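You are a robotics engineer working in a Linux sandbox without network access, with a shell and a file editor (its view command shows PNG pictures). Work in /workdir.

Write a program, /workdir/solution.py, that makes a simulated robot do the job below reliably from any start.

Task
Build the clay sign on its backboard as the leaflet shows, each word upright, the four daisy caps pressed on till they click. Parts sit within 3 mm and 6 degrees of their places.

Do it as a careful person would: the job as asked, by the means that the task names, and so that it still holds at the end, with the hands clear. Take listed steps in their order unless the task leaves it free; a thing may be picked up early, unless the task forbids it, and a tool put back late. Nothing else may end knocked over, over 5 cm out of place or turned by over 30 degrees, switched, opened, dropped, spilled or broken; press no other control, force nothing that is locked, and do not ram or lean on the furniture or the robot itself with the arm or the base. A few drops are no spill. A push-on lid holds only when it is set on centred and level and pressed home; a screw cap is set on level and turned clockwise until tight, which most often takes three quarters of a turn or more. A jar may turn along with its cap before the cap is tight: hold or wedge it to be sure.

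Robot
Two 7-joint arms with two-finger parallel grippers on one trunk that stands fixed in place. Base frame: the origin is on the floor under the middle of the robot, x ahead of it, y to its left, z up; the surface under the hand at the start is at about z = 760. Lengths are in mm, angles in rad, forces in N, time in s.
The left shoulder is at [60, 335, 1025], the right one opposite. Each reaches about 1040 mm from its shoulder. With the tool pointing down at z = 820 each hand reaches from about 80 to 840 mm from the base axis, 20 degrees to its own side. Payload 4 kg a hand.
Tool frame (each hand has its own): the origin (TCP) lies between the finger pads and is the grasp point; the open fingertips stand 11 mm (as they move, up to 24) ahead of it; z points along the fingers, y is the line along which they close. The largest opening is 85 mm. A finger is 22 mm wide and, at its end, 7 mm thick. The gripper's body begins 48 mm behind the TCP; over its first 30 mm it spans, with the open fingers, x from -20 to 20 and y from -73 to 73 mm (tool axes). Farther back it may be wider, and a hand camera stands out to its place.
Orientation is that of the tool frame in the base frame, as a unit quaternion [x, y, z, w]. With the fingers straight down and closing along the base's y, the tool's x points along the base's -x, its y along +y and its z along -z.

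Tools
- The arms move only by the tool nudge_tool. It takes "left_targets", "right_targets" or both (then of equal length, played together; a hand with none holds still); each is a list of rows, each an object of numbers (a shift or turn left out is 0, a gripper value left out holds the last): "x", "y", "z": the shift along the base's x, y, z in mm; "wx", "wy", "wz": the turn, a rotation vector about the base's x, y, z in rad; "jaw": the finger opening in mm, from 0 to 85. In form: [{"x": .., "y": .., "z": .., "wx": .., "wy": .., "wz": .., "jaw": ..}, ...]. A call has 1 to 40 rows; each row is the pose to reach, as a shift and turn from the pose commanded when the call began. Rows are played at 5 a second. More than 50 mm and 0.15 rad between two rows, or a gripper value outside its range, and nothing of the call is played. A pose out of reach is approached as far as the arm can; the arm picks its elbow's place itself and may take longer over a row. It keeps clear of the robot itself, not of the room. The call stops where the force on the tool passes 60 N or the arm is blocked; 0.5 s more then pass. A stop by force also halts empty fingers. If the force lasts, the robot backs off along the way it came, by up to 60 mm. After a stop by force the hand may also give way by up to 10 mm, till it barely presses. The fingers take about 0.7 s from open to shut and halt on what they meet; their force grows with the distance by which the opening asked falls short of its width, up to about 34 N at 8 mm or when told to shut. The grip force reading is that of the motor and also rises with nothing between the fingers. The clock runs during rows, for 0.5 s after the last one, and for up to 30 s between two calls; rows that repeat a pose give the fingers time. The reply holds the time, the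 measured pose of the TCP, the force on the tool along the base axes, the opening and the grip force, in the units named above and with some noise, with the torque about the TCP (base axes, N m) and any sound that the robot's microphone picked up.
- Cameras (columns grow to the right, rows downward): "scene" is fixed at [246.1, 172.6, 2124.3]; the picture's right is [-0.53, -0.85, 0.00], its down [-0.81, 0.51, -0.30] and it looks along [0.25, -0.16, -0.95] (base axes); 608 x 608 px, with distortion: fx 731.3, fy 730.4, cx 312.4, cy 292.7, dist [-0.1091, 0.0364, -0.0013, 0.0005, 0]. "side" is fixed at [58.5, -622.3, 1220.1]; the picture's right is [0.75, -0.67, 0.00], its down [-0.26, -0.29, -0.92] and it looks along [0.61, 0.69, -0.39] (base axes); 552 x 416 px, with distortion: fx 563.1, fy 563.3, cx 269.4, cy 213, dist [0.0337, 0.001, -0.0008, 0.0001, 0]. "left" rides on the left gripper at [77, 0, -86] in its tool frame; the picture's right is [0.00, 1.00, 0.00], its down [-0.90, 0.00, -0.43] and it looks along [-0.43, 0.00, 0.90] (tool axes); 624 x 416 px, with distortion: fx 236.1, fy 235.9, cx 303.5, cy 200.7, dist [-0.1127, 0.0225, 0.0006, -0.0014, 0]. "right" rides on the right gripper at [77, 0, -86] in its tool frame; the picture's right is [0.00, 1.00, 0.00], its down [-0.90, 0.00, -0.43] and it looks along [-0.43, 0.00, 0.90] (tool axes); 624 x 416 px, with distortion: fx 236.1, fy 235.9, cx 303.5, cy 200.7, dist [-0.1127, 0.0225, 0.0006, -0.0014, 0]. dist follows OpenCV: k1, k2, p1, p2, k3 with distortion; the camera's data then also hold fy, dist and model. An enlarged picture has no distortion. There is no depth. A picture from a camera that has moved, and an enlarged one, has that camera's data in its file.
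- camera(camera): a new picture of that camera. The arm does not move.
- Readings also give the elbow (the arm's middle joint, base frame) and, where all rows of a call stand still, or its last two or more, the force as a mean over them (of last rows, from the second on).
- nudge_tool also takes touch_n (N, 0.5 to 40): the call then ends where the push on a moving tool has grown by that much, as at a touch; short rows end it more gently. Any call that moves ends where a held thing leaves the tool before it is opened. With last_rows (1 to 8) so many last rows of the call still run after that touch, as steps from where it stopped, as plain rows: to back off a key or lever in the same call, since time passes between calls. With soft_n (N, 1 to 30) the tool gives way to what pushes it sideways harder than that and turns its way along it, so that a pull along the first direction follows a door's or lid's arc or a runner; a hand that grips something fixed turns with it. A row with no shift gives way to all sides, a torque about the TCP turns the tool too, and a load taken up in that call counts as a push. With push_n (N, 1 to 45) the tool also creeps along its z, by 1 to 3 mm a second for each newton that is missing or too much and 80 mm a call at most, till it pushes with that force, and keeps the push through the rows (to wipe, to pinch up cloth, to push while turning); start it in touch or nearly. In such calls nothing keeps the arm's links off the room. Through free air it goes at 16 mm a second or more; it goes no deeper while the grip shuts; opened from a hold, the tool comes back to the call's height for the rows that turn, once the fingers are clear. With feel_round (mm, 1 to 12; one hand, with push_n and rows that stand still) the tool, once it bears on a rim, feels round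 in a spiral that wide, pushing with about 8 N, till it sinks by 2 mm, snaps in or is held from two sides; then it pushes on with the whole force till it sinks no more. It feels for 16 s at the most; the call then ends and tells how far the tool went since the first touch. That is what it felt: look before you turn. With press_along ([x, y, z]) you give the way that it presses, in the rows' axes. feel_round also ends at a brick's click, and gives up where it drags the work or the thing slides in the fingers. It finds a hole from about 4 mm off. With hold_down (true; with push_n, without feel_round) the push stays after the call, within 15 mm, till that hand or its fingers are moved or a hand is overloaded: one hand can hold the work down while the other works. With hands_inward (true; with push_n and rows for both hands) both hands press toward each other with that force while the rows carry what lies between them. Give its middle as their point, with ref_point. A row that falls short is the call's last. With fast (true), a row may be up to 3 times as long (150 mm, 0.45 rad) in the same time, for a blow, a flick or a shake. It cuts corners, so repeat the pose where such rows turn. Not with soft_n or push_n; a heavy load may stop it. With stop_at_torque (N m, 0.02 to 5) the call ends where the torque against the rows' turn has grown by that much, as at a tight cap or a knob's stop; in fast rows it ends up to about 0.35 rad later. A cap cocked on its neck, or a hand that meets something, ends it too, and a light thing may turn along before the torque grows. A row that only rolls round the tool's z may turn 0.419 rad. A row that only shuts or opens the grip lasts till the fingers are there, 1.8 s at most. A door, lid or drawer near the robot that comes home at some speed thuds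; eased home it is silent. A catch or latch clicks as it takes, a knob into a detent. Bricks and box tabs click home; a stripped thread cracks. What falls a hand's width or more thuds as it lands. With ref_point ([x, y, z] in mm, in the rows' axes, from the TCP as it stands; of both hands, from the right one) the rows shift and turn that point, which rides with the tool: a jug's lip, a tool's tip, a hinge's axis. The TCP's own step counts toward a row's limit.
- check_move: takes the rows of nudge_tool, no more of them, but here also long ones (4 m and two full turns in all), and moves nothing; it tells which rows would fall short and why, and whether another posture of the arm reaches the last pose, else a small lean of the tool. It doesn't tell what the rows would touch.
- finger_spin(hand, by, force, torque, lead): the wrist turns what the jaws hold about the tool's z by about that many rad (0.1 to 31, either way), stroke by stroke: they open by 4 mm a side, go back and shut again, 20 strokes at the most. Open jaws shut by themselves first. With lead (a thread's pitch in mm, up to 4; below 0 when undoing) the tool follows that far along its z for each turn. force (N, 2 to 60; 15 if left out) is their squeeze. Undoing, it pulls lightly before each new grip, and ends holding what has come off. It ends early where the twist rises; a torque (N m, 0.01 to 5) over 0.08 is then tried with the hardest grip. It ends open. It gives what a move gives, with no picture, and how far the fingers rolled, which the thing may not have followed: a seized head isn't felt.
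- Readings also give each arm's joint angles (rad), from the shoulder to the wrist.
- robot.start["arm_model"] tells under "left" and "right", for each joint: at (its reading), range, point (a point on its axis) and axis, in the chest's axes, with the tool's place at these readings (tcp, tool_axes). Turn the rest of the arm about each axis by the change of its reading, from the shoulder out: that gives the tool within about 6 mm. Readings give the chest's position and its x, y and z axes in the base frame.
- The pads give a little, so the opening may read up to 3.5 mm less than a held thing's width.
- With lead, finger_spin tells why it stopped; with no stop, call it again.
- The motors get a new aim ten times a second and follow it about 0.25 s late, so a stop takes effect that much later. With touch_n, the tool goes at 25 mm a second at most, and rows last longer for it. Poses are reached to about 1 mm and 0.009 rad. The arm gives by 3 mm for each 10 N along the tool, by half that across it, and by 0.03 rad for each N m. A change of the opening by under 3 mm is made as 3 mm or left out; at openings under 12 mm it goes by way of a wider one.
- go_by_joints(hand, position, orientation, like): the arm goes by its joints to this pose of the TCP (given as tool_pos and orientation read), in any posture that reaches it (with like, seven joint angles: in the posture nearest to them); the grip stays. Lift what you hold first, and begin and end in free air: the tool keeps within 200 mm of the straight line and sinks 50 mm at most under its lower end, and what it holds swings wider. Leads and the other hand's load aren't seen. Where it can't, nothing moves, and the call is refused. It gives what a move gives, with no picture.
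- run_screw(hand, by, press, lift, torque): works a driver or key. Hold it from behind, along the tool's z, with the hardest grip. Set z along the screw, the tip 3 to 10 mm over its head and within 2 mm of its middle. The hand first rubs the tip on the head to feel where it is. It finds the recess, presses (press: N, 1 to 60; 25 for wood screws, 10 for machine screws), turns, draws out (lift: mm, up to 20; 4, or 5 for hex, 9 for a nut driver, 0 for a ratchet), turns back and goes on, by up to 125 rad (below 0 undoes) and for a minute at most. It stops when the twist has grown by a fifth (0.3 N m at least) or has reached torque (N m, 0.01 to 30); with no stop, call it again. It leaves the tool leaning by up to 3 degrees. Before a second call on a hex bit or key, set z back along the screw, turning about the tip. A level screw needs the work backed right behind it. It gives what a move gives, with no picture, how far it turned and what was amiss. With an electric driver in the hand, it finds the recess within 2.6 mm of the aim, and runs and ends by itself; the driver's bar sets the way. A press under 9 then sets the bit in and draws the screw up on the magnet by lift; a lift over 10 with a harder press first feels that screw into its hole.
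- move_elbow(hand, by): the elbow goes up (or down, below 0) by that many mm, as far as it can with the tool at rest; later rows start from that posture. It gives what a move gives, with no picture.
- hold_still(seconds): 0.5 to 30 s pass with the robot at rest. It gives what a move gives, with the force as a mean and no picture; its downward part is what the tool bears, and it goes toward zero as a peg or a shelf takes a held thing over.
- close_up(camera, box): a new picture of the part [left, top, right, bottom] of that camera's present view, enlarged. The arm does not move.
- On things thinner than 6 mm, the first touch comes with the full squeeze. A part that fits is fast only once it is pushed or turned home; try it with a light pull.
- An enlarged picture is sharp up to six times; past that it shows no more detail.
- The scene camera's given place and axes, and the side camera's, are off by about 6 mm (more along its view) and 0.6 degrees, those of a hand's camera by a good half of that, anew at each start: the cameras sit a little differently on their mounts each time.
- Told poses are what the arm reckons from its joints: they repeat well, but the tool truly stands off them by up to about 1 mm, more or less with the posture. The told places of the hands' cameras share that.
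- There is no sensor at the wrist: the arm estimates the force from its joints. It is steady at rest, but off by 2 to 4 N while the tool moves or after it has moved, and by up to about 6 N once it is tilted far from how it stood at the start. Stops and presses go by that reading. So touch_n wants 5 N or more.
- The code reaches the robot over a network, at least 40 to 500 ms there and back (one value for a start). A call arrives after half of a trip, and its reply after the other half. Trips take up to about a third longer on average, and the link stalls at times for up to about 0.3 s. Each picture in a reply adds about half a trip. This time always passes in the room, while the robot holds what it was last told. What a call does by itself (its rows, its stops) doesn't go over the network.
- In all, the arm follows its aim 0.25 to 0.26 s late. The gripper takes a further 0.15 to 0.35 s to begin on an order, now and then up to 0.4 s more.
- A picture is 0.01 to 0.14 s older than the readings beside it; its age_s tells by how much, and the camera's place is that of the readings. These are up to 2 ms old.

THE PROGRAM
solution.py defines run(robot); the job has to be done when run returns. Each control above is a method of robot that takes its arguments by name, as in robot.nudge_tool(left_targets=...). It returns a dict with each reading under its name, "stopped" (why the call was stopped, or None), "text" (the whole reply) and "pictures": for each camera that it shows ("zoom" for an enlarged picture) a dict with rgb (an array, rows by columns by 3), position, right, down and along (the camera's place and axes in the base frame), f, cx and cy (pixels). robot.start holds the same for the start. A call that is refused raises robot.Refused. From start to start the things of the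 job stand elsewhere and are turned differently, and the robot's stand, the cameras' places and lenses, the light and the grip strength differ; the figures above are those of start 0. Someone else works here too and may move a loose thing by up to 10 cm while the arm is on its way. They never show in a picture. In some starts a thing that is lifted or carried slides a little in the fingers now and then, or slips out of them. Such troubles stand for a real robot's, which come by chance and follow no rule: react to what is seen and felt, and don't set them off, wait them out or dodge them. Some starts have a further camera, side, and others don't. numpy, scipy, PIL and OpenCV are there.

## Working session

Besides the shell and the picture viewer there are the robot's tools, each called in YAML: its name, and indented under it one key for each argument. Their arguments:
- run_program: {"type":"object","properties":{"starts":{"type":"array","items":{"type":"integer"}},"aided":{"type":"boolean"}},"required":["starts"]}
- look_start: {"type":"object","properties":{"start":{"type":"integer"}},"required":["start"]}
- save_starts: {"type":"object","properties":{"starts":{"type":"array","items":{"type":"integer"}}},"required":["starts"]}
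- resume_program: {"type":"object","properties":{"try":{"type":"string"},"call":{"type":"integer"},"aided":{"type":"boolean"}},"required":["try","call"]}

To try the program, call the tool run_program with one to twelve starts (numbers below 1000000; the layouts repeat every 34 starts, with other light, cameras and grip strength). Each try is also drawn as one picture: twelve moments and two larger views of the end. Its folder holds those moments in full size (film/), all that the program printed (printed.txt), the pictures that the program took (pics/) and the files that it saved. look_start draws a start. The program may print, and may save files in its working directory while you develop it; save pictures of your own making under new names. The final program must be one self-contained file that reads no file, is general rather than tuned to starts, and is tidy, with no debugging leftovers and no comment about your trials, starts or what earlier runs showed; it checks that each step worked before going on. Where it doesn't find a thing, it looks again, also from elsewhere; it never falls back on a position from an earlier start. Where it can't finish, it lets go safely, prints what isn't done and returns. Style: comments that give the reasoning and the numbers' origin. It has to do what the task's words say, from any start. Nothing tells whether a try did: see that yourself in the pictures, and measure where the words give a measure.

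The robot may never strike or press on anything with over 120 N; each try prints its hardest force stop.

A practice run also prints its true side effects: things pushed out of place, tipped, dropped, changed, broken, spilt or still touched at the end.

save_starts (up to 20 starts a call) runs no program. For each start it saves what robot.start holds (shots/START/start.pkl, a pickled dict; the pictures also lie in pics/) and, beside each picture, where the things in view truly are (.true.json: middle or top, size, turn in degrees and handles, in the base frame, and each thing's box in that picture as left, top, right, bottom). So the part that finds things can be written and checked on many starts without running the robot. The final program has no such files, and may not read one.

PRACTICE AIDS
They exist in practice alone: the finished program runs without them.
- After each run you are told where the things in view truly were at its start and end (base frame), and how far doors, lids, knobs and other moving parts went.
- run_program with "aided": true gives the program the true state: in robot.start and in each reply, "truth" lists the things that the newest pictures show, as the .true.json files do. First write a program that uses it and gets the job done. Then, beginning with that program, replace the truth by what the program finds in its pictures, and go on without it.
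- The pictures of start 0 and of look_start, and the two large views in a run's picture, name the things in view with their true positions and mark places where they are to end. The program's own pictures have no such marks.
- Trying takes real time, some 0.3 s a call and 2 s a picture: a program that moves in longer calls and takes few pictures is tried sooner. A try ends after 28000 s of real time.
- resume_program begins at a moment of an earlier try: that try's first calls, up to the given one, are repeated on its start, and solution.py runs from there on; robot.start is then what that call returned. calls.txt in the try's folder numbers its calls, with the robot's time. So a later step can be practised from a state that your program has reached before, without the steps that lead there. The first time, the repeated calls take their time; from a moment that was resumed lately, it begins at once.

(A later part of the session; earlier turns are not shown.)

```bash
cd /workdir; cat dev/p8_bench.py dev/p9_plan.py
```

```text
# ---------------------------------------------------------------------------------------------
# The bench: what stands where, and how the hands get about and look at it
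# ---------------------------------------------------------------------------------------------

class Seat:
    """The place of one part on the backboard, and the height of what that part goes onto."""

    def __init__(self, name, model, x, y, entry, base=0.0, yaw=0.0):
        self.name, self.model, self.entry = name, model, entry - base
        self.local = pose((x, y, base + model.half[2]), turn(Z * yaw))
        self.filled = False

    def is_met(self, local, slack=1):
        """Whether a pose on the backboard is this seat's, a little within the task's limits."""
        if self.model is CAP:
            angle = angle_between(local[:3, 2], Z)
        else:
            angle = min(np.linalg.norm(twist_between(self.local, local @ symmetry)[3:])
                        for symmetry in self.model.symmetries)
        return max(np.linalg.norm((local - self.local)[:3, 3]) / 2.8, angle / (5.5 * DEG)) < slack


def leaflet_steps():
    """The leaflet's steps in order; the seats within a step may be filled in any order."""
    board, rows = BACKBOARD, ((-1, 'lower'), (1, 'upper'))
    return ([[Seat(row + ' long strip', LONG_STRIP, 0, y * board.ROW, board.TALL_PIN)
              for y, row in rows],
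             [Seat('short strip %d' % number, SHORT_STRIP, x, 0, board.SHORT_PIN, yaw=np.pi / 2)
              for number, x in enumerate(board.columns, 1)]]
            + [[Seat(tile.name, tile, x * board.PITCH, 0, Strip.THICKNESS)]
               for x, tile in zip((-1, 0, 1), TILES)]
            + [[Seat('%s %s cap' % (row, end), CAP, x, y * board.ROW, board.TALL_PIN,
                     base=Strip.THICKNESS)
                for y, row in rows for x, end in zip(board.columns[[0, 3]], ('left', 'right'))]])


# Where a part is to lie in the tool frame for its three pictures: two from the sides, 48 degrees
# apart, and one from nearer.  The later sets keep the hand farther from the leaflet.
INSPECTIONS = ([(60, 75, 85), (60, -75, 85), (-5, 0, 60)],
               [(10, 60, 85), (10, -60, 85), (45, 0, 85)],
               [(-10, 45, 90), (-10, -45, 90), (-40, 0, 70)])


class Bench:
    """The robot at its table, with what it knows of the things there."""

    def __init__(self, robot):
        readings = {key: value for key, value in robot.start.items() if key != 'pictures'}
        self.sounds = []
        self.arms = [Arm(robot, name, readings, self.sounds) for name in ('left', 'right')]
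        self.first_views = [arm.first_view for arm in self.arms]
        self.mat = self.board = self.leaflet = None
        self.steps = leaflet_steps()
        self.seats = sum(self.steps, [])
        self.parts = []  # the loose ones
        self.mirages = []  # sightings that a close look did not bear out

    def other(self, arm):
        return self.arms[arm is self.arms[0]]

    def nearer_arm(self, point):
        return min(self.arms, key=lambda arm: np.linalg.norm(point - arm.shoulder))

    @property
    def clicked(self):
        return any('snap' in sound or 'click' in sound for sound in self.sounds)

    @property
    def table_z(self):
        return self.mat[2, 3] - 2 * MAT.half[2]

    @property
    def cruise_z(self):
        """Whatever travels stays above this: a cap standing loose on a tall pin, and a margin."""
        return self.board[2, 3] + BACKBOARD.TALL_PIN + CAP.BODY + CAP.RELIEF + 5

    # -- what is in the way

    def fitted(self, but=None, kind=object):
        return [seat.model.solid.moved(self.board @ seat.local) for seat in self.seats
                if seat.filled and seat is not but and isinstance(seat.model, kind)]

    def lookalikes(self, kind=object):
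        """What might be mistaken for a loose part of a kind."""
        return ([LEAFLET.solid.moved(self.leaflet)] + self.fitted(kind=kind)
                + [hanger.moved(self.board) for hanger in BACKBOARD.hangers])

    def grounds(self):
        return [Solid.between((0, -2000, self.table_z - 100), (2000, 2000, self.table_z)),
                MAT.solid.moved(self.mat)]

    def sign(self):
        return [solid.moved(self.board) for solid in BACKBOARD.solids] + self.fitted()

    def obstacles(self, but):
        """What stands on table and work board, but for one loose part."""
        # The leaflet is counted 2 mm nearer than it was seen: that is how far off it may be.
        return ([LEAFLET.solid.moved(self.leaflet @ pose(-2 * Y))] + self.sign()
                + [part.solid for part in self.parts if part is not but])

    def on_sign(self, part):
        return (np.abs(apply(inverse(self.board), part.position)) < BACKBOARD.half + 10)[:2].all()

    # -- getting about

    def from_leaflet(self, points):
        """How far the points stay in front of the leaflet."""
        return LEAFLET.solid.moved(self.leaflet).distance(points).min()

    def travel(self, arm, goal, load=None, jaw=None, rest=1):
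        """Goes to a pose, or above it at cruising height, keeping off the leaflet and in reach.

        load: points of a held part in the tool frame.
        """
        # Open fingers are the wider, shut ones the longer.
        points = np.vstack([gripper_points(round(gap)) for gap in (arm.gap, jaw) if gap is not None]
                           + ([] if load is None else [load]))
        start = arm.aim
        (yaw_from, lean_from), (yaw_to, lean_to) = arm.heading(start), arm.heading(goal)
        run = goal[:3, 3] - start[:3, 3]
        swing = abs(yaw_to - yaw_from) + np.linalg.norm(lean_to - lean_from)
        count = int(np.ceil(max(np.linalg.norm(run) / 42, swing / 0.13, 1)))
        away = self.leaflet[:3, :3] @ -Y
        room = min([12] + [self.from_leaflet(apply(end, points)) for end in (start, goal)])
        path = []
        for share in np.arange(count + 1) / count:
            tool = tool_pose(start[:3, 3] + run * share, yaw_from + (yaw_to - yaw_from) * share,
                             lean_from + (lean_to - lean_from) * share)
            tool[2, 3] += max(0, self.cruise_z - apply(tool, points)[:, 2].min())
            for _ in range(40 if 0 < share < 1 else 0):
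                if (self.from_leaflet(apply(tool, points)) >= room - 0.1
                        and arm.posture(tool)[0] < arm.reach + 2):
                    break
                tool = shifted(tool, 5 * away)
            if share > 0 or tool[2, 3] > start[2, 3] + 1:
                path.append(tool)
        stopped = arm.move(*path, jaw=jaw, rest=rest)['stopped']
        if stopped:
            raise Setback('the %s hand was %s' % (arm.name, stopped))
        miss = twist_between(path[-1], arm.tool)
        if np.linalg.norm(miss[:3]) > 6 or np.linalg.norm(miss[3:]) > 0.05:
            arm.shunned.append(goal)
            raise Setback('the %s hand fell short' % arm.name)

    def waiting_pose(self, arm):
        """High up at the arm's own side, where the other arm has the whole bench to itself."""
        return tool_pose((430, 500 * arm.side, TABLE_Z + 270), 110 * DEG * arm.side)

    def park(self, arm):
        waiting = self.waiting_pose(arm)
        if np.linalg.norm(arm.aim[:3, 3] - waiting[:3, 3]) > 30:
            self.travel(arm, waiting, rest=0)

    def reach(self, arm, goal, **options):
        """Like travel, but first sends the other hand out of the way."""
        self.park(self.other(arm))
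        self.travel(arm, goal, **options)

    # -- looking

    def viewpoints(self, arm, point, offsets, rolls=None):
        """Tool poses of one orientation that have the point at each offset in the tool frame."""
        outward = unit((point - arm.shoulder) * (1, 1, 0))
        yaw_now = arm.heading(arm.aim)[0]
        yaws = np.arctan2(outward[1], outward[0]) + arm.side * DEG * np.asarray(
            range(0, 300, 15) if rolls is None else rolls)
        options = []
        for lean, yaw in itertools.product(np.arange(0, 45, 8) * DEG, yaws):
            rotation = tool_pose(point, yaw, lean * cross(outward, Z))[:3, :3]
            tools = [pose(point - rotation @ offset, rotation) for offset in offsets]
            cost = max(map(arm.strain, tools))
            if cost < np.inf:
                options.append((cost + 3 * lean + 0.3 * abs(yaw - yaw_now), tools))
        points = gripper_points(WIDEST)
        for _, tools in sorted(options, key=lambda option: option[0]):
            if min(self.from_leaflet(apply(tool, points)) for tool in tools) > 12:
                return tools
        return []

    def look(self, arm, points):
        view = arm.look(points)
        corners = apply(self.mat, [-MAT.half * (1, 1, 0), MAT.half * (1, 1, 0)])
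        grid = level_grid(corners.min(0) + 8, corners.max(0) - 8, self.mat[2, 3], 3.0)
        view.cover = cover_colour(view, grid, 60)
        if view.cover is None:
            view.cover = arm.cover
        arm.cover = view.cover
        return view

    def look_at(self, arm, point, offsets, radius, rolls=None):
        """Pictures of a round patch of the bench, one for each offset of it in the tool frame."""
        views = []
        for tool in self.viewpoints(arm, point, offsets, rolls):
            self.reach(arm, tool, jaw=WIDEST, rest=2)
            views.append(self.look(arm, point + radius * spokes(16)))
        return views

    def overview(self, arm, across=165, along=(-110, 90)):
        """Wide pictures of the work board's half on the arm's side, camera toward the robot."""
        return sum((self.look_at(arm, apply(self.mat, (-across * arm.side, y, 0)), [(10, 0, 215)],
                                 260, (0, 10, 20)) for y in along), [])

    def close_views(self, point, radius, count=3, arm=None):
        """Pictures of a patch from close by, by the given hand or else the nearer one."""
        arm = arm or self.nearer_arm(point)
        return next(filter(None, (self.look_at(hand, point, offsets[:count], radius)
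                                  for hand in (arm, self.other(arm))
                                  for offsets in INSPECTIONS)), [])

    def doubts(self, part):
        return sum(other.model is part.model and np.linalg.norm(other.position - part.position) < 15
                   for other in self.mirages)

    def list_parts(self, views, thorough=False):
        """Notes as many loose parts of each kind as are missing from the sign, the surest first.

        Large parts go first and then hide what they cover, lest a piece of one pass for a small
        one.  A thorough search looks farther round the work board, and on top of fitted parts.
        """
        self.parts, supports = [], self.grounds() + self.sign()
        missing = [seat.model for seat in self.seats if not seat.filled]
        for kind in (LONG_STRIP, TILES[0], SHORT_STRIP, CAP):
            if not any(type(model) is type(kind) for model in missing):
                continue
            hidden_by = (self.lookalikes(type(kind) if thorough else object)
                         + [part.solid for part in self.parts])
            found = []
            for view in views:
                sight = view.camera[:3, 2]
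                middle = view.eye + sight * (self.mat[2, 3] - view.eye[2]) / sight[2]
                found += sightings(view, kind, middle, 270, supports, hidden_by)
                if thorough:
                    found += sightings(view, kind, self.board[:3, 3] + 12 * Z, 150, supports,
                                       hidden_by)
            for _, part in sorted(found, key=lambda pair: (self.doubts(pair[1]), -pair[0])):
                off_mat = (np.abs(apply(inverse(self.mat), part.position)) - MAT.half)[:2].max()
                if (part.model in missing and off_mat < (260 if thorough else 130)
                        and all(other.solid.distance(part.position) > 4 for other in self.parts)):
                    missing.remove(part.model)
                    self.parts.append(part)
        NOTE('parts', thorough, *['%s%s' % (p.model.name[:3], p.position.round()) for p in self.parts])

    def survey(self, model):
        """Finds the loose parts anew, and thoroughly if one of this kind seems to be missing."""
        arms = sorted(self.arms, key=lambda arm: arm.aim[2, 3])
        views = sum(map(self.overview, arms), [])
        self.find_backboard(views)
        self.list_parts(views)
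        if (sum(part.model is model and not self.doubts(part) for part in self.parts)
                < sum(seat.model is model and not seat.filled for seat in self.seats)):
            for arm in reversed(arms):
                views += self.overview(arm, 20, (-40, 130)) + self.overview(arm, 330, (-150, 130))
            self.list_parts(views, thorough=True)

    def sight_backboard(self, views, hidden_by):
        """The backboard's pose as these views have it, or None; it lies loose and may shift."""
        def refined(guess):
            return fit(BACKBOARD, guess, views, (2,) + FINE, (1, 1, 0.3, 1e-3, 1e-3, 0.004),
                       hidden_by)

        board, score = refined(self.board)
        moved, moved_score = best_of(
            refined(fit(BACKBOARD, self.board, views, reaches, ON_ITS_LEVEL, hidden_by)[0])
            for reaches in (COARSE, WIDE))
        NOTE('board', score, moved_score, twist_between(self.board, board)[[0, 1, 2, 5]] * (1, 1, 1, 57), twist_between(self.board, moved)[[0, 1, 5]] * (1, 1, 57))
        if moved_score > max(score + 0.1, SURE):
            board, score = moved, moved_score
        # Up to a millimetre is how much the two hands' cameras disagree.
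        if score > SURE and np.linalg.norm((board - self.board)[:2, 3]) > 1:
            self.board = self.levelled(board)
        return board if score > 0.4 else None

    def levelled(self, board):
        """A new pose of the backboard, at the height that is known by touch."""
        return pose((*board[:2, 3], self.board[2, 3]),
                    turn(Z * np.arctan2(board[1, 0], board[0, 0])))

    def find_backboard(self, views):
        """Checks the backboard's place in wide views, and finds it again if it was moved."""
        if self.sight_backboard(views, self.fitted()) is None:
            boards = find_boards(views)
            if boards is None:
                raise Setback('the backboard is not to be seen')
            self.board = self.levelled(boards[1])

    def inspect(self, part):
        """Measures a roughly known part from close by."""
        model, near = part.model, part.position
        for _ in range(3):
            views = self.close_views(near, np.linalg.norm(model.half) + 32)
            place, score = measure(model, views, near, self.lookalikes(type(model)))
            NOTE('inspect', model.name, near, score, place is not None and (place[:3, 3], place[:3, 2]))
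            if score < SURE:
                break
            # A part that lies well off the pictures' aim may be partly outside them.
            if np.linalg.norm(place[:2, 3] - near[:2]) < 15:
< truncated lines 298-347 >
...t in that.
        """
        pockets = apply(self.board, [(x * BACKBOARD.PITCH, 0, 0) for x in (-1, 1)])
        spot = min(pockets, key=lambda pocket: np.linalg.norm(pocket - arm.shoulder))
        views = self.look_at(arm, spot, [(20, 0, 90)], 130, (130,))
        views += self.look_at(arm, spot, [(20, 0, 90)], 130, (220,))
        views += self.look_at(arm, spot, [(20, -70, 110), (20, 70, 110)], 130, (40,))
        if len(views) < 3:
            raise Unfinished('the backboard is out of the %s hand\'s reach' % arm.name)
        arm.correction, board = calibrate(views, self.board)
        spot = apply(board, apply(inverse(self.board), spot))
        above = self.viewpoints(arm, spot, [(0, 0, fingertip(0) + 12)], (40,))[0]
        self.travel(arm, above, jaw=0, rest=4)
        if not 3 < arm.lower(shifted(above, -22 * Z), 20) < 18:
            raise Setback('the backboard is not at the height where it was seen')
        board[2, 3] = apply(arm.tool, gripper_points(0))[:, 2].min()
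        self.mat[2, 3] = board[2, 3] - 2 * BACKBOARD.half[2]
        wide = self.overview(arm)
        arm.correction, self.board = calibrate(views + wide, board)
        NOTE('calibrated', arm.correction[:3, 3], turn_of(arm.correction[:3, :3]) / DEG, self.board[:3, 3], np.array([fit(BACKBOARD, self.board, [view], FINE, FIXED)[1] for view in views + wide]))
        if min(fit(BACKBOARD, self.board, [view], FINE, FIXED)[1] for view in views + wide) < 0.4:
            arm.correction = np.eye(4)
            raise Setback('the pictures of the backboard do not agree')
        return wide

    def set_up(self):
        self.find_boards()
        for arm in self.arms:
            # The arms may start with elbow or wrist turned the other way round.
            arm.go_upright(self.waiting_pose(arm))
        views = sum(map(self.calibrate, self.arms), [])
        self.mat, _ = fit(MAT, self.mat, views, WIDE + COARSE, ON_ITS_LEVEL)
        leaflet = find_leaflet(views, self.mat)
        if leaflet is not None:
            self.leaflet = leaflet
        self.list_parts(views)

    def clear_hands(self):
        """Lifts both hands off the bench and sends them to their waiting poses."""
        for arm in sorted(self.arms, key=lambda arm: arm.aim[2, 3]):
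            try:
                self.park(arm)
            except Setback:
                # A move by the joints may sag by 50 mm, so it begins well above everything.
                arm.rise(max(0, TABLE_Z + 220 - arm.aim[2, 3]))
                arm.go_upright(self.waiting_pose(arm))

# ---------------------------------------------------------------------------------------------
# Choosing how to take a part and where to put it
# ---------------------------------------------------------------------------------------------

LEAST_ROOM = 0.8  # between gripper and anything else; all last approaches are made by touch
STEEPEST = 62 * DEG  # lean of the tool at which the wrist comes down to the parts' height
STOPOVER = 7.0  # cost of setting a part down on the way, in the units of Arm.strain
OPEN_BY = 6.0  # how far the fingers open to let go


class Hold:
    """One way for a part to lie between the pads.

    yaw turns the part about its z, pitch turns the tool about the line along which it closes,
    aside is the part's middle along the tool's x, and past how far the tips reach beyond it.
    """

    def __init__(self, model, yaw, pitch, aside, past):
        self.model, self.pitch = model, pitch
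        frame = turn(Z * yaw)
        length, half_width, height = np.abs(frame) @ model.half
        self.width = round(2 * half_width)
        rotation = (frame @ turn(Y * pitch) @ FINGERS_DOWN).T
        self.place = pose((aside, 0, fingertip(self.width) - past), rotation)
        # The face that a pad presses on; on a cap it is a line.
        length = 0.5 if model is CAP else length
        u, v = np.meshgrid(spaced(2 * length, 1), spaced(2 * height, 0.5))
        face = apply(self.place, np.c_[u.ravel(), 0 * u.ravel(), v.ravel()] @ frame.T)
        covered = (np.abs(face[:, 0]) < PAD_HALF_WIDTH) & (face[:, 2] < fingertip(self.width))
        # How deep the pads cover that face, in mm; 7 mm hold all that is asked of them.
        self.depth = covered.sum() * 0.5 / min(u.shape[1], 2 * PAD_HALF_WIDTH)
        self.deepest = np.ptp(v.ravel()[covered]) + 0.5 if covered.any() else 0.0
        self.cost = 0.1 * max(0, 7 - self.depth) ** 2 + 0.1 * abs(past - 2)
        self.seating_cost = 0.4 * max(0, 7 - self.depth) ** 2  # a pin can tip a loosely held part
        # A long strip is held a little off its middle, so that the camera sees its near end well.
        self.cost += 0.06 * abs(aside + (7 if model is LONG_STRIP else 0))


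@functools.lru_cache(maxsize=None)
def holds(model):
    """The holds of a kind of part, in groups that differ only by a shift in the pads."""
    slight = [-22, -15, -7, 0, 7, 15, 22]
    steep = slight + [-60, -52, -45, -37, -30, 30, 37, 45, 52, 60]
    if model is CAP:
        turns = [(0, pitch) for pitch in steep + [180 - pitch for pitch in steep] + [-90, 90]]
    elif model is SHORT_STRIP:
        turns = [(0, pitch) for pitch in steep] + [(90, pitch) for pitch in steep + [75, -75]]
    else:
        turns = itertools.product([0] if model is LONG_STRIP else [0, 90, 180, 270], steep)
    asides = range(-21, 22, 7) if model is LONG_STRIP else range(-8, 9, 2)
    groups = [[Hold(model, yaw * DEG, wrap(pitch * DEG), aside, past)
               for aside in asides for past in np.arange(-4, 5.1, 1.0)] for yaw, pitch in turns]
    return [sorted((hold for hold in group if hold.depth >= 1.8), key=lambda hold: hold.cost)
            for group in groups]


def lean_of(tool):
    return angle_between(tool[:3, 2], -Z)


def regrips_left(model, place):
    """How many more stopovers a part needs once it has been let go in this attitude, and how
    far it tips over as it settles; None where it is not sure which way it would settle.

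    The limits lie well inside the angles at which each part would topple onto another face.
    """
    tilt = angle_between(place[:3, 2], Z)
    if model is CAP:
        rests = ((0, 31), (90, 16), (180, 16))
    elif model is SHORT_STRIP and abs(place[2, 0]) < 0.1:
        tilt, rests = min(tilt, np.pi - tilt), ((0, 31), (90, 8))
    else:
        tilt, rests = tilt if model in TILES else min(tilt, np.pi - tilt), ((0, 3),)
    for regrips, (rest, limit) in enumerate(rests):
        if abs(tilt - rest * DEG) < limit * DEG:
            return regrips, abs(tilt - rest * DEG)
    return None


def cheapest_first(options):
    return sorted((option for option in options if option[0] < np.inf), key=lambda o: o[0])


class Plan:
    """The hand that takes a part, its pose and opening then, and the part's pose when let go.

    seat is None for a stopover on the work board.
    """

    def __init__(self, part, arm, hold, tool, opening, goal, seat):
        self.part, self.arm, self.hold, self.tool, self.opening = part, arm, hold, tool, opening
        self.goal, self.seat = goal, seat


class Planner:
    """Finds the cheapest hand, hold and goal for one part, by branch and bound."""

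    def __init__(self, bench, part, seats):
        self.bench, self.part, self.model, self.seats = bench, part, part.model, seats
        self.grounds, self.obstacles = bench.grounds(), bench.obstacles(but=part)
        self.outline = self.model.solid.surface(5)
        self.spots = {arm: self.stopover_spots(arm) for arm in bench.arms}

    def stopover_spots(self, arm):
        """Roomy spots on the work board that this hand, and one that reaches a seat, get to."""
        bench = self.bench
        on_mat = level_grid((-270, -120), (271, 121), 5, 15.0).reshape(-1, 3)
        spots = apply(bench.mat, on_mat)
        room = np.min([solid.distance(spots) for solid in self.obstacles], 0)
        room -= self.model.half[:2].min() if self.model is LONG_STRIP else self.model.half[0]

        def stretch(hand, points):
            wrist = points + Z * (hand.hand_length + fingertip(0))
            return np.maximum(0, (np.linalg.norm(wrist - hand.shoulder, axis=-1)
                                  - hand.reach) / 80 + 1) ** 2

        seats = apply(bench.board, [seat.local[:3, 3] for seat in self.seats or bench.seats])
        onward = np.min([stretch(hand, spots) + stretch(hand, seats).min()
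                         for hand in bench.arms], 0)
        # Room for a leaning hand, and a rim far enough that nothing rolls off.
        cost = (onward + stretch(arm, spots) + (np.maximum(0, 60 - room) / 25) ** 2
                + np.maximum(0, 50 - (MAT.half - np.abs(on_mat))[:, :2].min(1)) / 20)
        chosen = []
        for index in np.argsort(cost):
            if room[index] > 12 and all(np.linalg.norm(spots[index] - spot) > 50
                                        for _, spot in chosen):
                chosen.append((cost[index], spots[index]))
        return [(0.3 * cost, spot) for cost, spot in chosen[:2]]

    def picks(self, arm, hold, rolls):
        """(cost, part's pose as the pads will square it, lift), cheapest first.

        A roll lets the tool lean across the part, which buys reach; as the pads close, the part
        tips into line over its lower edge, and its middle rises by lift.
        """
        options, to_tool = [], inverse(hold.place)
        for symmetry in self.model.symmetries:
            place = self.part.place @ symmetry
            if lean_of(place @ to_tool) > STEEPEST + 15 * DEG:
                continue
            for roll in rolls:
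                lift = hold.width / 2 * np.sin(abs(roll) * DEG)
                rolled = twisted(place, np.r_[0, 0, lift, (place @ to_tool)[:3, 0] * roll * DEG])
                tool = rolled @ to_tool
                if lift < 3 and lean_of(tool) < STEEPEST:
                    cost = arm.strain(tool) + lean_of(tool) ** 2 + 1.2 * lift + 0.04 * abs(roll)
                    options.append((cost, rolled, lift))
        return cheapest_first(options)

    def seatings(self, arm, hold):
        """(cost, part's pose when it is let go, seat), cheapest first."""
        options, to_tool = [], inverse(hold.place)
        for seat, symmetry in itertools.product(self.seats, self.model.symmetries):
            goal = self.bench.board @ seat.local @ symmetry
            if lean_of(goal @ to_tool) < 23 * DEG:
                above = shifted(goal @ to_tool, Z * (seat.entry + 10))
                options.append((arm.strain(above) + (hold.pitch / (15 * DEG)) ** 2, goal, seat))
        return cheapest_first(options)

    def stopovers(self, arm, hold):
        """Like seatings, for setting the part down on the work board; there is no seat."""
        options, to_tool = [], inverse(hold.place)
        for pitch in np.arange(-60, 61, 7.5) * DEG:
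            attitude = pose(rotation=turn(Y * pitch) @ FINGERS_DOWN @ hold.place[:3, :3])
            settling = regrips_left(self.model, attitude)
            if settling is None:
                continue
            regrips, tip = settling
            height = self.bench.mat[2, 3] - apply(attitude, self.outline)[:, 2].min()
            for (spot_cost, spot), yaw in itertools.product(self.spots[arm], range(0, 360, 30)):
                heading = turn(Z * yaw * DEG)
                goal = pose((*spot[:2], height), heading) @ attitude
                cost = (STOPOVER * (1 + regrips) + spot_cost + arm.strain(goal @ to_tool)
                        + pitch ** 2 + 4 * tip ** 2)
                if regrips == 1:
                    # The next grip leans the other way, which the wrist allows only sideways.
                    cost += 4 * (unit((spot - arm.shoulder) * (1, 1, 0)) @ heading[:, 0]) ** 2
                options.append((cost, goal, None))
        return cheapest_first(options)

    def room(self, tool, gap, opened=None, enough=3.0):
        return clearance(apply(tool, gripper_points(gap, opened)), self.grounds + self.obstacles,
                         enough)

    def best_pick(self, hold, picks, limit):
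        best = None
        for cost, place, lift in picks:
            if cost >= limit:
                break
            tool = place @ inverse(hold.place)
            # The higher pad has to catch the part's upper edge, whose height is known to 1 mm.
            catch = hold.deepest - 2 * lift
            shut = self.room(tool, hold.width) if catch >= 2 else 0
            for spare, extra in ((12, 0), (7, 0.7)) if shut >= LEAST_ROOM else ():
                room = min(shut, self.room(tool, hold.width + spare))
                total = cost + extra + 0.5 * max(0, 2 - room) + max(0, 4.5 - catch) ** 2
                if room >= LEAST_ROOM and total < limit:
                    limit, best = total, (total, tool, hold.width + spare)
        return best

    def best_goal(self, hold, goals, limit):
        best = None
        for cost, goal, seat in goals:
            if cost >= limit:
                break
            if seat is None and clearance(apply(goal, self.outline), self.obstacles, 8) < 8:
                continue
            tool = goal @ inverse(hold.place)
            # Where the fingertips would touch down first, the part is let go a little higher.
            for drop in (0, 1, 2) if seat else (0, 1, 2, 3, 4):
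                total = cost + 0.25 * drop + 0.1 * drop ** 2
                if total < limit and self.room(shifted(tool, Z * drop), hold.width,
                                               hold.width + OPEN_BY, 1.0) >= LEAST_ROOM:
                    limit, best = total, (total, shifted(goal, Z * drop), seat)
        return best

    def plan(self):
        branches = []
        for arm, group in itertools.product(self.bench.arms, filter(None, holds(self.model))):
            # After a roll of more than a few degrees the part may sit askew in the pads, which
            # does for a stopover but not for a seat.
            for to_seat, roll in ((True, 4), (False, 16)):
                picks = self.picks(arm, group[0], range(-roll, roll + 1, 4))
                goals = picks and (self.seatings if to_seat else self.stopovers)(arm, group[0])
                for hold in group if goals else ():
                    cost = hold.cost + to_seat * hold.seating_cost
                    bound = cost + picks[0][0] + goals[0][0]
                    branches.append((bound, cost, arm, hold, picks, goals))
        limit, best = 5 * STOPOVER, None
        for bound, cost, arm, hold, picks, goals in cheapest_first(branches):
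            if bound >= limit - 0.2:
                break
            pick = self.best_pick(hold, picks, limit - cost - goals[0][0])
            goal = pick and self.best_goal(hold, goals, limit - cost - pick[0])
            if goal:
                limit = cost + pick[0] + goal[0]
                best = Plan(self.part, arm, hold, *pick[1:], *goal[1:])
                best.cost = limit  # NOTE(
        return best
```

```bash
cd /workdir; cat dev/p9z_job.py
```

```text
# ---------------------------------------------------------------------------------------------
# Handling one part
# ---------------------------------------------------------------------------------------------

SQUEEZE = 8.0  # asking this much less than a part's width gives the full grip
# Spreads of a held part's pose in the tool frame: as it was gripped, and after a slide.
AS_GRIPPED, SLID = (2, 0.7, 0.6, 0.02, 0.02, 0.02), (5, 0.7, 4, 0.02, 0.2, 0.02)


def surroundings(model, place, margin):
    """Points round a part, for a picture to take in."""
    return apply(place, Solid(pose(), model.half + margin).surface(20))


def press_home(bench, arm, cap):
    """Presses a cap with the shut fingers, harder step by step, until it clicks.

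    The pads can't do it from the sides: the cap slides up between them.  Returns False if no
    cap was met at the height where one should stand.
    """
    top = np.r_[cap[:2, 3], bench.board[2, 3] + Strip.THICKNESS + CAP.BODY + CAP.RELIEF]
    options = [(hand, tool) for hand in (arm, bench.other(arm))
               for tool in bench.viewpoints(hand, top, [(0, 0, fingertip(0))])]
    if not options:
        return False
    arm, tool = min(options, key=lambda option: round(lean_of(option[1]), 2))
    bench.reach(arm, tool, jaw=0, rest=6)
    # Until it clicks, a cap stands about 1.5 mm proud; on the pin's tip it would be 8.
    is_there = -2.5 < arm.lower(shifted(tool, -3 * Z)) - 3 < 4.5
    # Push fits take 5 to 45 N; a last 5 mm against the arm's give add 9 N to spare.
    for force in (15, 25, 35, 45, None):
        if bench.clicked or not is_there:
            break
        if force:
            arm.play([arm.aim] * 8, push_n=force)
        else:
            arm.move(shifted(arm.aim, -5 * Z), step=1, rest=3)
        NOTE('press', force, arm.tool[2, 3] - tool[2, 3], arm.readings[arm.name + '_contact_force'], bench.clicked)
    arm.rise(25)
    return is_there


def make_sure(bench, arm, seat, place):
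    """Presses home the part that has come to a seat, if it is a cap, and looks how it sits."""
    if seat.model is not CAP or bench.clicked or press_home(bench, arm, place):
        seat.filled = seat.model is CAP and bench.clicked
        # The look also tells whether the backboard has been pushed along.
        seat.filled |= bench.check(seat, arm)
    if not seat.filled:
        raise Setback('the %s is not home' % seat.name)


class Handling:
    """Carries out a plan: takes the part, and sets it on its seat or down for a new grip."""

    def __init__(self, bench, plan):
        self.bench, self.plan = bench, plan
        self.part, self.model, self.arm, self.seat = plan.part, plan.part.model, plan.arm, plan.seat
        self.held = plan.hold.place  # the part's pose in the tool frame
        self.origin = None  # the part's pose when it was taken; None while the hand is empty

    @property
    def place(self):
        return self.arm.tool @ self.held

    @property
    def holding(self):
        """The pads give by up to 3.5 mm; empty fingers go on to the opening asked."""
        return self.origin is not None and self.arm.gap > self.plan.hold.width - 4.5

    def take(self):
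        bench, arm, plan, part = self.bench, self.arm, self.plan, self.part
        bench.reach(arm, shifted(plan.tool, 20 * Z), jaw=plan.opening, rest=4)
        # A last look, since someone may have moved the part while the hand was on its way.
        view = bench.look(arm, surroundings(self.model, part.place, 12))
        place, score = fit(self.model, part.place, [view], (2, 1.5) + FINE,
                           (1, 1, 0.2, 0.01, 0.01, 0.01), bench.fitted())
        NOTE('pre-grasp', score, twist_between(part.place, place)[:3])
        if score < 0.5:
            raise Setback('the %s has been moved' % self.model.name)
        tool = shifted(plan.tool, (place[:3, 3] - part.position) * (1, 1, 0))
        left = arm.lower(tool)
        if left > 2.5:
            arm.shunned.append(tool)
            raise Setback('the fingers met something beside the %s' % self.model.name)
        if left > 1:  # the tips are on the ground, and they advance as they close
            arm.rise(1)
        arm.grip(plan.hold.width - SQUEEZE)
        NOTE('gripped', arm.gap, plan.hold.width)
        self.origin = tool @ plan.hold.place
        # The pads centre the part between them; along them it stays where it was.
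        offset = (inverse(arm.tool) @ self.origin - plan.hold.place)[:3, 3]
        self.held = shifted(plan.hold.place, offset * (1, 0, 1))
        if not self.holding or arm.gap > plan.hold.width + 2:
            arm.shunned.append(tool)
            self.let_go(plan.opening)
            raise Setback('the fingers did not close on the %s' % self.model.name)
        bench.parts.remove(part)

    def carry(self, place):
        """Brings the part above a pose, at cruising height."""
        self.bench.travel(self.arm, shifted(place, 20 * Z) @ inverse(self.held), rest=3,
                          load=apply(self.held, self.model.solid.surface(8)))
        if not self.holding:
            raise Setback('the %s slipped out' % self.model.name)

    def let_go(self, opening=None):
        self.arm.grip(opening or self.plan.hold.width + OPEN_BY)
        self.origin = None
        self.arm.rise(30)

    def set_down(self, place):
        self.carry(place)
        self.arm.lower(place @ inverse(self.held), 14)
        self.part.place, self.part.doubt = self.place, 5
        self.let_go()
        self.bench.parts.insert(0, self.part)

    def put_back(self):
        """Returns the part to where it lay or, failing that, lowers it where it is."""
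        try:
            self.set_down(self.origin)
        except Setback:
            if self.holding:
                self.arm.lower(shifted(self.arm.aim, Z * (self.bench.table_z - self.place[2, 3])))
                self.let_go()

    def sight(self):
        """Measures the held part and the backboard in one picture, so that the errors of arm
        and camera fall out between the two.  Returns the backboard's pose."""
        bench, model, tool = self.bench, self.model, self.arm.tool
        view = bench.look(self.arm, np.vstack([
            surroundings(model, self.place, 10),
            surroundings(model, bench.board @ self.seat.local, 30)]))
        place, score = fit(model, self.place, [view], COARSE, AS_GRIPPED, axes=tool[:3, :3])
        guesses = [tool @ twisted(self.held, np.array([x, 0, 1, 0, pitch * DEG, 0]))
                   for x in (-10, -5, 0, 5, 10) for pitch in (-18, -6, 0, 6, 18)]
        slid, slid_score = best_fit(model, guesses, [view], COARSE, SLID, expected=self.place,
                                    axes=tool[:3, :3])
        NOTE('sight', score, twist_between(self.held, inverse(tool) @ place) * (1, 1, 1, 57, 57, 57), slid_score, twist_between(self.held, inverse(tool) @ slid) * (1, 1, 1, 57, 57, 57))
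        # One picture says little about depth, but a part doesn't slide upward.
        if slid_score > score + 0.1 and slid[2, 3] < self.place[2, 3] + 2.5:
            place, score = slid, slid_score
        if score < 0.45:
            raise Setback('the %s has shifted in the fingers' % model.name)
        self.held = inverse(tool) @ place
        board = bench.sight_backboard([view], bench.fitted() + [model.solid.moved(place)])
        if board is None:
            raise Setback('the backboard is not where it was')
        return board

    def line_up(self, place):
        """Steers the part to a pose.  Commands take effect in steps of about 1 mm and 0.009 rad,
        so it may take a few to come within the 1 mm of play that the holes leave."""
        arm, ends = self.arm, np.outer((-1, 1), X * self.model.half[0])
        for _ in range(4):
            miss = np.linalg.norm((apply(self.place, ends) - apply(place, ends))[:, :2], axis=1)
            NOTE('line-up', miss)
            if miss.max() < 0.7:
                break
            arm.aim = arm.tool
            arm.move(place @ inverse(self.held), rest=1)

    def insert(self, goal, may_feel):
        """One try at setting the part onto its seat.  Returns whether it went in."""
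        arm, entry = self.arm, self.seat.entry
        tool = goal @ inverse(self.held)
        arm.move(pose((*tool[:2, 3], arm.aim[2, 3]), tool[:3, :3]), step=10)
        if arm.lower(shifted(tool, Z * (entry + 3)), 0) > 2 or not self.holding:
            return False
        self.line_up(shifted(goal, Z * (entry + 3)))
        left = arm.lower(shifted(arm.aim, -Z * (entry + 3)), entry + 3)
        # Halfway down a part has gone in at both ends, even if it hangs askew in the pads.
        if left > entry / 2 and self.holding and may_feel:
            arm.play([arm.aim] * 2, push_n=8, feel_round=3, press_along=[0, 0, -1])
            left = arm.tool[2, 3] - tool[2, 3]
            NOTE('felt', left, arm.readings['stopped'])
        return left < entry / 2 and self.holding

    def install(self):
        bench, arm, seat = self.bench, self.arm, self.seat
        on_board = inverse(bench.board) @ self.plan.goal
        bench.sounds.clear()
        for attempt in range(3):
            self.carry(shifted(bench.board @ on_board, Z * 10))
            # Feeling round is for one pin; a long strip is first given a second look.
            if self.insert(self.sight() @ on_board, attempt > 0 or self.model is not LONG_STRIP):
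                break
        else:
            arm.shunned.append(self.plan.goal @ inverse(self.plan.hold.place))
            raise Setback('the %s does not go in' % seat.name)
        place = self.place
        self.let_go()
        make_sure(bench, arm, seat, place)

    def carry_out(self):
        try:
            self.take()
            if self.seat:
                self.install()
            else:
                self.set_down(self.plan.goal)
        finally:
            if self.holding:
                self.put_back()


# ---------------------------------------------------------------------------------------------
# The job
# ---------------------------------------------------------------------------------------------

MOST_TURNS, MOST_SETBACKS = 70, 20  # 13 parts with a few stopovers each, and room for mishaps


def next_part(bench, model):
    """The part to handle next, measured from close by."""
    if not any(part.model is model for part in bench.parts):
        raise Setback('no %s is in sight' % model.name)
    # What lies on the sign is in the way.  A near long strip is in the way of a far one.
    part = min((part for part in bench.parts if part.model is model or bench.on_sign(part)),
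               key=lambda part: (bench.doubts(part), not bench.on_sign(part),
                                 part.position[0] if model is LONG_STRIP else 0))
    bench.inspect(part)
    return part


def plan_for(bench, part, seats):
    """A plan that brings the part to one of the seats, or nearer to that."""
    plan = Planner(bench, part, seats).plan()
    outline = part.solid.surface(5)
    gaps = {other: other.solid.distance(outline).min()
            for other in bench.parts if other is not part}
    if plan is None and gaps and min(gaps.values()) < 40:
        # Its nearest neighbour may only seem too near; if it truly is, it has to make way.
        neighbour = min(gaps, key=gaps.get)
        bench.inspect(neighbour)
        plan = Planner(bench, part, seats).plan() or Planner(bench, neighbour, []).plan()
    if plan is None:
        bench.mirages.append(part)
        raise Setback('no hand can take the %s' % part.model.name)
    NOTE('PLAN', plan.part.model.name, plan.arm.name, 'pitch', plan.hold.pitch / DEG, 'lean', lean_of(plan.tool) / DEG, plan.hold.place[:3, 3], 'depth', plan.hold.depth, plan.seat.name if plan.seat else plan.goal[:3, 3], 'cost', plan.cost)
    return plan


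def advance(bench, seats):
    """Handles one part toward filling the seats, which are all for one kind of part."""
    part = next_part(bench, seats[0].model)
    seats = [seat for seat in seats if seat.model is part.model]
    for seat in seats:
        # A part may have fallen into its seat, and a cap lifted off its pin may lift the sign.
        if seat.is_met(inverse(bench.board) @ part.place, slack=2 if part.model is CAP else 1):
            bench.parts.remove(part)
            bench.sounds.clear()
            return make_sure(bench, bench.nearer_arm(part.position), seat, part.place)
    Handling(bench, plan_for(bench, part, seats)).carry_out()


def look_over(bench):
    """Checks the finished sign in one sweep, and from close by whatever looks amiss."""
    for arm in sorted(bench.arms, key=lambda arm: arm.aim[2, 3]):
        views = bench.close_views(apply(bench.board, -X * arm.side * 60), 100, 2, arm)
        for seat in bench.seats:
            if seat.local[0, 3] * arm.side < (1 if arm.side > 0 else -1):
                seat.filled = bench.shows_seated(seat, views) or bench.check(seat)


def build(bench):
    """Fills the seats in the leaflet's order; after any setback it looks afresh and goes on."""
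    setbacks, is_set_up, stale = 0, False, False
    for _ in range(MOST_TURNS):
        steps = [[seat for seat in step if not seat.filled] for step in bench.steps]
        seats = next(filter(None, steps), None)
        try:
            if not is_set_up:
                bench.set_up()
                is_set_up = True
            elif not seats:
                look_over(bench)
                if all(seat.filled for seat in bench.seats):
                    return
                raise Setback('a part has left its place')
            else:
                if stale:
                    bench.survey(seats[0].model)
                    stale = False
                advance(bench, seats)
        except Setback as setback:
            print('Setback: %s.' % setback)
            NOTE('SETBACK', setback)
            setbacks, stale = setbacks + 1, is_set_up
            if setbacks == MOST_SETBACKS:
                break
            bench.clear_hands()
    raise Unfinished('too many tries have failed')


def run(robot):
    bench = Bench(robot)
    try:
        build(bench)
    except (Unfinished, robot.Refused) as reason:
        print('Stopped: %s.' % reason)
    if bench.board is not None:
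        bench.clear_hands()
    missing = [seat.name for seat in bench.seats if not seat.filled]
    print('Not done: %s.' % ', '.join(missing) if missing else 'The sign is finished.')
```

```bash
cd /workdir; sed -n 284,352p dev/p8_bench.py; echo ------; cat dev/z_spy.py; echo ------; cat dev/z_drop.py; echo -----; cat dev/lib.py; cat dev/brief.sh dev/show.sh
```

```text
                raise Setback('the backboard is not to be seen')
            self.board = self.levelled(boards[1])

    def inspect(self, part):
        """Measures a roughly known part from close by."""
        model, near = part.model, part.position
        for _ in range(3):
            views = self.close_views(near, np.linalg.norm(model.half) + 32)
            place, score = measure(model, views, near, self.lookalikes(type(model)))
            NOTE('inspect', model.name, near, score, place is not None and (place[:3, 3], place[:3, 2]))
            if score < SURE:
                break
            # A part that lies well off the pictures' aim may be partly outside them.
            if np.linalg.norm(place[:2, 3] - near[:2]) < 15:
                part.place, part.doubt = place, 1.0
                return
            near = place[:3, 3]
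        self.mirages.append(part)
        raise Setback('no %s lies where one was seen' % model.name)

    def shows_seated(self, seat, views):
        """Whether the views show the seat's part in its place."""
        target = self.board @ seat.local
        board = self.sight_backboard(views, self.fitted() + [seat.model.solid.moved(target)])
        if board is None:
            return False
        # Between its neighbours a part shows only its face, which says little about its tilt.
        place, score = fit(seat.model, board @ seat.local, views, COARSE,
                           (5, 5, 5, 0.015, 0.015, 0.1), self.fitted(but=seat))
        NOTE('seated', seat.name, score, twist_between(board @ seat.local, place) * (1, 1, 1, 57, 57, 57))
        return score > 0.45 and seat.is_met(inverse(board) @ place)

    def check(self, seat, arm=None):
        """Looks at a seat from both sides; a doubtful answer is checked with the other hand."""
        point, radius = apply(self.board, seat.local[:3, 3]), np.linalg.norm(seat.model.half) + 40
        arm = arm or self.nearer_arm(point)
        return (self.shows_seated(seat, self.close_views(point, radius, 2, arm))
                or self.shows_seated(seat, self.close_views(point, radius, 3, self.other(arm))))

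    # -- setting up

    def find_boards(self):
        """Finds work board and backboard roughly, from above the table's front edge."""
        for x, y, height in ((430, 190, 350), (400, 270, 420), (520, 170, 400)):
            if self.first_views:
                views, self.first_views = self.first_views, None
            else:
                for arm in self.arms:
                    arm.go_upright(tool_pose((x, y * arm.side, TABLE_Z + height), 0))
                views = [arm.look_round() for arm in self.arms]
            boards = find_boards(views)
            if boards:
                self.mat, self.board = boards
                # Until it has been seen, the leaflet is taken to stand right behind the mat.
                self.leaflet = self.mat @ pose((0, MAT.half[1], -2 * MAT.half[2]))
                for arm, view in zip(self.arms, views):
                    arm.cover = view.cover
                return
        raise Unfinished('the backboard was not found')

    def calibrate(self, arm):
        """Touches the backboard for its height and calibrates the hand's camera on it.

        Returns wide views of the arm's side of the bench, which take part in that.
        """
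        pockets = apply(self.board, [(x * BACKBOARD.PITCH, 0, 0) for x in (-1, 1)])
        spot = min(pockets, key=lambda pocket: np.linalg.norm(pocket - arm.shoulder))
        views = self.look_at(arm, spot, [(20, 0, 90)], 130, (130,))
        views += self.look_at(arm, spot, [(20, 0, 90)], 130, (220,))
------

# ---- dev harness: logs calls and keeps replies for offline replay
import pickle as _pickle, time as _time, traceback as _tb
_job_run = run
_benches = []
_init = Bench.__init__
def _registering(self, robot):
    _init(self, robot); _benches.append(self)
Bench.__init__ = _registering
class _Spy:
    def __init__(s, robot):
        s._r = robot; s.start = robot.start; s.Refused = robot.Refused
        s.log = open('log.txt', 'w'); s.out = open('replies.pkl', 'wb'); s.n = 0
        _pickle.dump(('start', {}, robot.start), s.out)
    def __getattr__(s, name):
        def call(**k):
            s.n += 1
            brief = {a: ((len(v), {q: round(w, 3) for q, w in v[-1].items()}) if a.endswith('_targets') else v) for a, v in k.items()}
            s.log.write('#%d %s %s\n' % (s.n, name, brief))
            try:
                r = getattr(s._r, name)(**k)
            except s.Refused as e:
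                s.log.write('   REFUSED %s\n' % e); s.log.flush(); _pickle.dump((name, k, str(e)), s.out); raise
            if name == 'close_up' and _benches:
                b = _benches[-1]
                k = dict(k, state=dict(mat=b.mat, board=b.board, leaflet=b.leaflet, corr={a.name: a.correction for a in b.arms}, cover={a.name: a.cover for a in b.arms},
                                       filled=[x.filled for x in b.seats], parts=[(p.model.name, p.place, p.doubt) for p in b.parts]))
            _pickle.dump((name, k, r), s.out); s.out.flush()
            if name not in ('close_up', 'camera'):
                hand = k.get('hand') or ('left' if 'left_targets' in k else 'right')
                lines = [l for l in r['text'].split('\n') if not l.startswith(('left_', 'right_', 'chest', 'truth', 'left joints', 'right joints'))]
                s.log.write('   %s | %s\n' % (' '.join('%s' % r.get(hand + '_' + q) for q in ('tool_pos', 'contact_force', 'moment', 'finger_gap', 'gripper_force', 'joint angles')), ' / '.join(lines)))
            s.log.flush()
            return r
        return call
def run(robot):
    np.set_printoptions(precision=2, suppress=True, linewidth=200)
    spy = _Spy(robot)
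    import builtins
    def note(*a):
        spy.log.write('>> ' + ' '.join('%.2f' % x if isinstance(x, (float, np.floating)) else str(x) for x in a) + '\n'); spy.log.flush()
    builtins.NOTE = note
    _job_run(spy)
------

# ---- dev stress test: the harness opens the fingers during some carries, to exercise recovery
MOST_TURNS, MOST_SETBACKS = 200, 200
_rng = None
_carry = Handling.carry
_play = Arm.play
_state = dict(armed=False, drops=0)
def _dropping_carry(self, place):
    global _rng
    if _rng is None:
        _rng = np.random.default_rng(int(abs(self.bench.board[0, 3] * 1000)) % 100000)
    chance = 0.72 if self.model in TILES else 0.55 if self.model is LONG_STRIP else 0.35
    first = not getattr(self, '_carried', False); self._carried = True
    _state['armed'] = first and self.seat is not None and _state['drops'] < 22 and _rng.random() < chance
    _state['width'] = self.plan.hold.width; _state['name'] = self.model.name
    try: _carry(self, place)
    finally: _state['armed'] = False
def _dropping_play(self, poses, jaw=None, **options):
    if not _state['armed']: return _play(self, poses, jaw, **options)
    _state['armed'] = False; _state['drops'] += 1; _state['since'] = 0
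    poses = [p for p in poses[:36] if np.linalg.norm(twist_between(self.aim, p)[3:]) < 2.8]
    k = int(_rng.integers(1, len(poses)))
    poses = (poses + [poses[-1]] * 4)[:k + 4]
    rows = [dict(zip(('x', 'y', 'z', 'wx', 'wy', 'wz'), map(float, twist_between(self.aim, g)))) for g in poses]
    for r in rows[k:]: r['jaw'] = _state['width'] + 5.0
    self.note(self.robot.nudge_tool(**{self.name + '_targets': rows})); self.aim = self.tool
    NOTE('DROP', _state['name'], 'row', k, poses[k][:3, 3])
    reply = dict(_play(self, [self.aim] * 3, jaw=_state['width'] - 8.0)); reply['stopped'] = 'made to drop its load'
    return reply
Handling.carry, Arm.play = _dropping_carry, _dropping_play
_clear = Bench.clear_hands
def _counting_clear(self):
    _state['since'] = _state.get('since', 0) + 1
    _clear(self)
    if _state['since'] == 9: raise Unfinished('stuck')
Bench.clear_hands = _counting_clear
_job_run0 = _job_run
def _job_run(robot):
    try: _job_run0(robot)
    except Unfinished as e: print('STUCK', [s.name for s in _benches[-1].seats if not s.filled])
-----
import glob,os,pickle,json
_d=os.path.dirname(os.path.abspath(__file__))
for _f in sorted(glob.glob(_d+'/p[0-9]*.py')): exec(compile(open(_f).read(),_f,'exec'))
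np.set_printoptions(precision=2,suppress=True,linewidth=200)
def draw(view,items,scale=1,crop=None,size=None):
    im=view.rgb[:,:,::-1].astype(np.uint8).copy()
    o=np.zeros(2)
    if crop is not None:
        c=view.project(np.array(crop[0],float)); r=crop[1]*view.focal[0]/((crop[0]-view.eye)@view.camera[:3,2])
        scale=size/(2*r); o=c-r
        im=cv2.warpAffine(im,np.array([[scale,0,-o[0]*scale],[0,scale,-o[1]*scale]]),(size,size),flags=cv2.INTER_CUBIC)
    elif scale!=1: im=cv2.warpAffine(im,np.array([[scale,0,0],[0,scale,0.]]),tuple(int(v*scale) for v in view.size),flags=cv2.INTER_CUBIC)
    for m,T in items:
        rows=m.seen((view.eye-T[:3,3])@T[:3,:3]); P=apply(T,rows[:,:3]); ok=view.shows(P)
        for p in (view.project(P[ok])-o)*scale: cv2.circle(im,(int(p[0]*16),int(p[1]*16)),14,(255,0,255),-1,cv2.LINE_AA,4)
    return im
def load(path):
    d=pickle.load(open(path,'rb')); groups={}
    for s in d['shots']:
        v=View(s,s['tool'],s['gap'],d['corr'][s['hand']]); v.hand=s['hand']
        mat=d['mat']; corners = apply(mat, [-MAT.half * (1, 1, 0), MAT.half * (1, 1, 0)])
        v.cover=cover_colour(v,level_grid(corners.min(0) + 8, corners.max(0) - 8, mat[2, 3], 3.0),60)
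        groups.setdefault(s['tag'],[]).append(v)
    d['groups']=groups; d['T']={(t['name'],tuple(t['centre'])):t for t in d['truth']}
    return d
def sets(): return sorted(glob.glob('/workdir/runs/00[6-9]*/shots.pkl'))
def grid_image(ims,cols,out):
    ims=list(ims)
    while len(ims)%cols: ims.append(np.zeros_like(ims[0]))
    cv2.imwrite(out,np.vstack([np.hstack(ims[i:i+cols]) for i in range(0,len(ims),cols)]))
def replies(run):
    f=open(f'/workdir/runs/{run}/replies.pkl','rb'); out=[]
    try:
        while 1: out.append(pickle.load(f))
    except (EOFError,pickle.UnpicklingError): return out
MODELS={m.name:m for m in [LONG_STRIP,SHORT_STRIP,CAP]+TILES}
class Rec:
    """A recorded try; view(n) is the picture of call n, bench(n) the state then."""
    def __init__(s,run):
        s.R=replies(run); s.start=s.R[0][2]; s.state0=None
        if not any('state' in k for n,k,r in s.R):
            class Fake:
                start=s.start; Refused=KeyError; i=0
                def __getattr__(f,name):
                    def call(**k):
                        Fake.i+=1; r=s.R[Fake.i][2]
                        if isinstance(r,str): raise KeyError(r)
                        return r
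                    return call
            b=Bench(Fake()); b.set_up()
            s.state0=dict(mat=b.mat,board=b.board,leaflet=b.leaflet,corr={a.name:a.correction for a in b.arms},cover={a.name:a.cover for a in b.arms},filled=[0]*13,parts=[(p.model.name,p.place,p.doubt) for p in b.parts])
    def bench(s,n):
        b=Bench(s); st=s.state0 or next(k['state'] for _,k,_ in s.R[n:] if 'state' in k)
        b.mat,b.board,b.leaflet=st['mat'],st['board'],st['leaflet']
        for a in b.arms: a.correction=st['corr'][a.name]; a.cover=st['cover'][a.name]
        for x,f in zip(b.seats,st['filled']): x.filled=f
        b.parts=[Part(MODELS[m],p,d) for m,p,d in st['parts']]
        for _,k,r in s.R[1:n+1]:
            if isinstance(r,dict): b.arms[0].readings.update({q:w for q,w in r.items() if q!='pictures'})
        for a in b.arms: a.aim=a.tool
        return b
    def view(s,n):
        b=s.bench(n); _,k,r=s.R[n]; a=b.arms[k['camera']=='right']
        a.look=lambda pts: View(r['pictures']['zoom'],a.tool,a.gap,a.correction)
        return b.look(a,None)
import builtins; builtins.NOTE=print
#!/bin/bash
# anomalies of a run
for r in "$@"; do echo "== $r $(grep -o 'clock: [0-9.]*' $r/log.txt | tail -1) calls $(grep -c '^#' $r/log.txt)"
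grep -n '^>>' $r/log.txt | sed 's/stopped in row.*tool got/TOUCH/' | awk '
/SETBACK|felt|stray/ {print; next}
$2=="lower" && $5+0>2.2 && NR>4 && !(prev ~ /lower/ ) {print}
$2=="sight" && $3+0<0.65 {print}
$2=="board" && $3+0<0.6 {print}
$2=="inspect" && $0 ~ /\] 0\.[0-7][0-9] / {print}
$2=="pre-grasp" && $3+0<0.8 {print}
$2=="seated" && $0 ~ / 0\.[0-6][0-9] \[/ {print}
{prev=$0}' | cut -c1-180; done
#!/bin/bash
sed -n "$2,$3p" runs/$1/log.txt | sed 's/stopped in row.*tool got/TOUCH/; s/the commanded pose.*measured one//' | awk '/^#/{n=$1} /^>>/ || /went since/ {print n, $0}' | sed 's/   \(\[[^]]*\]\).*clock/   \1/' | cut -c1-190; echo
```

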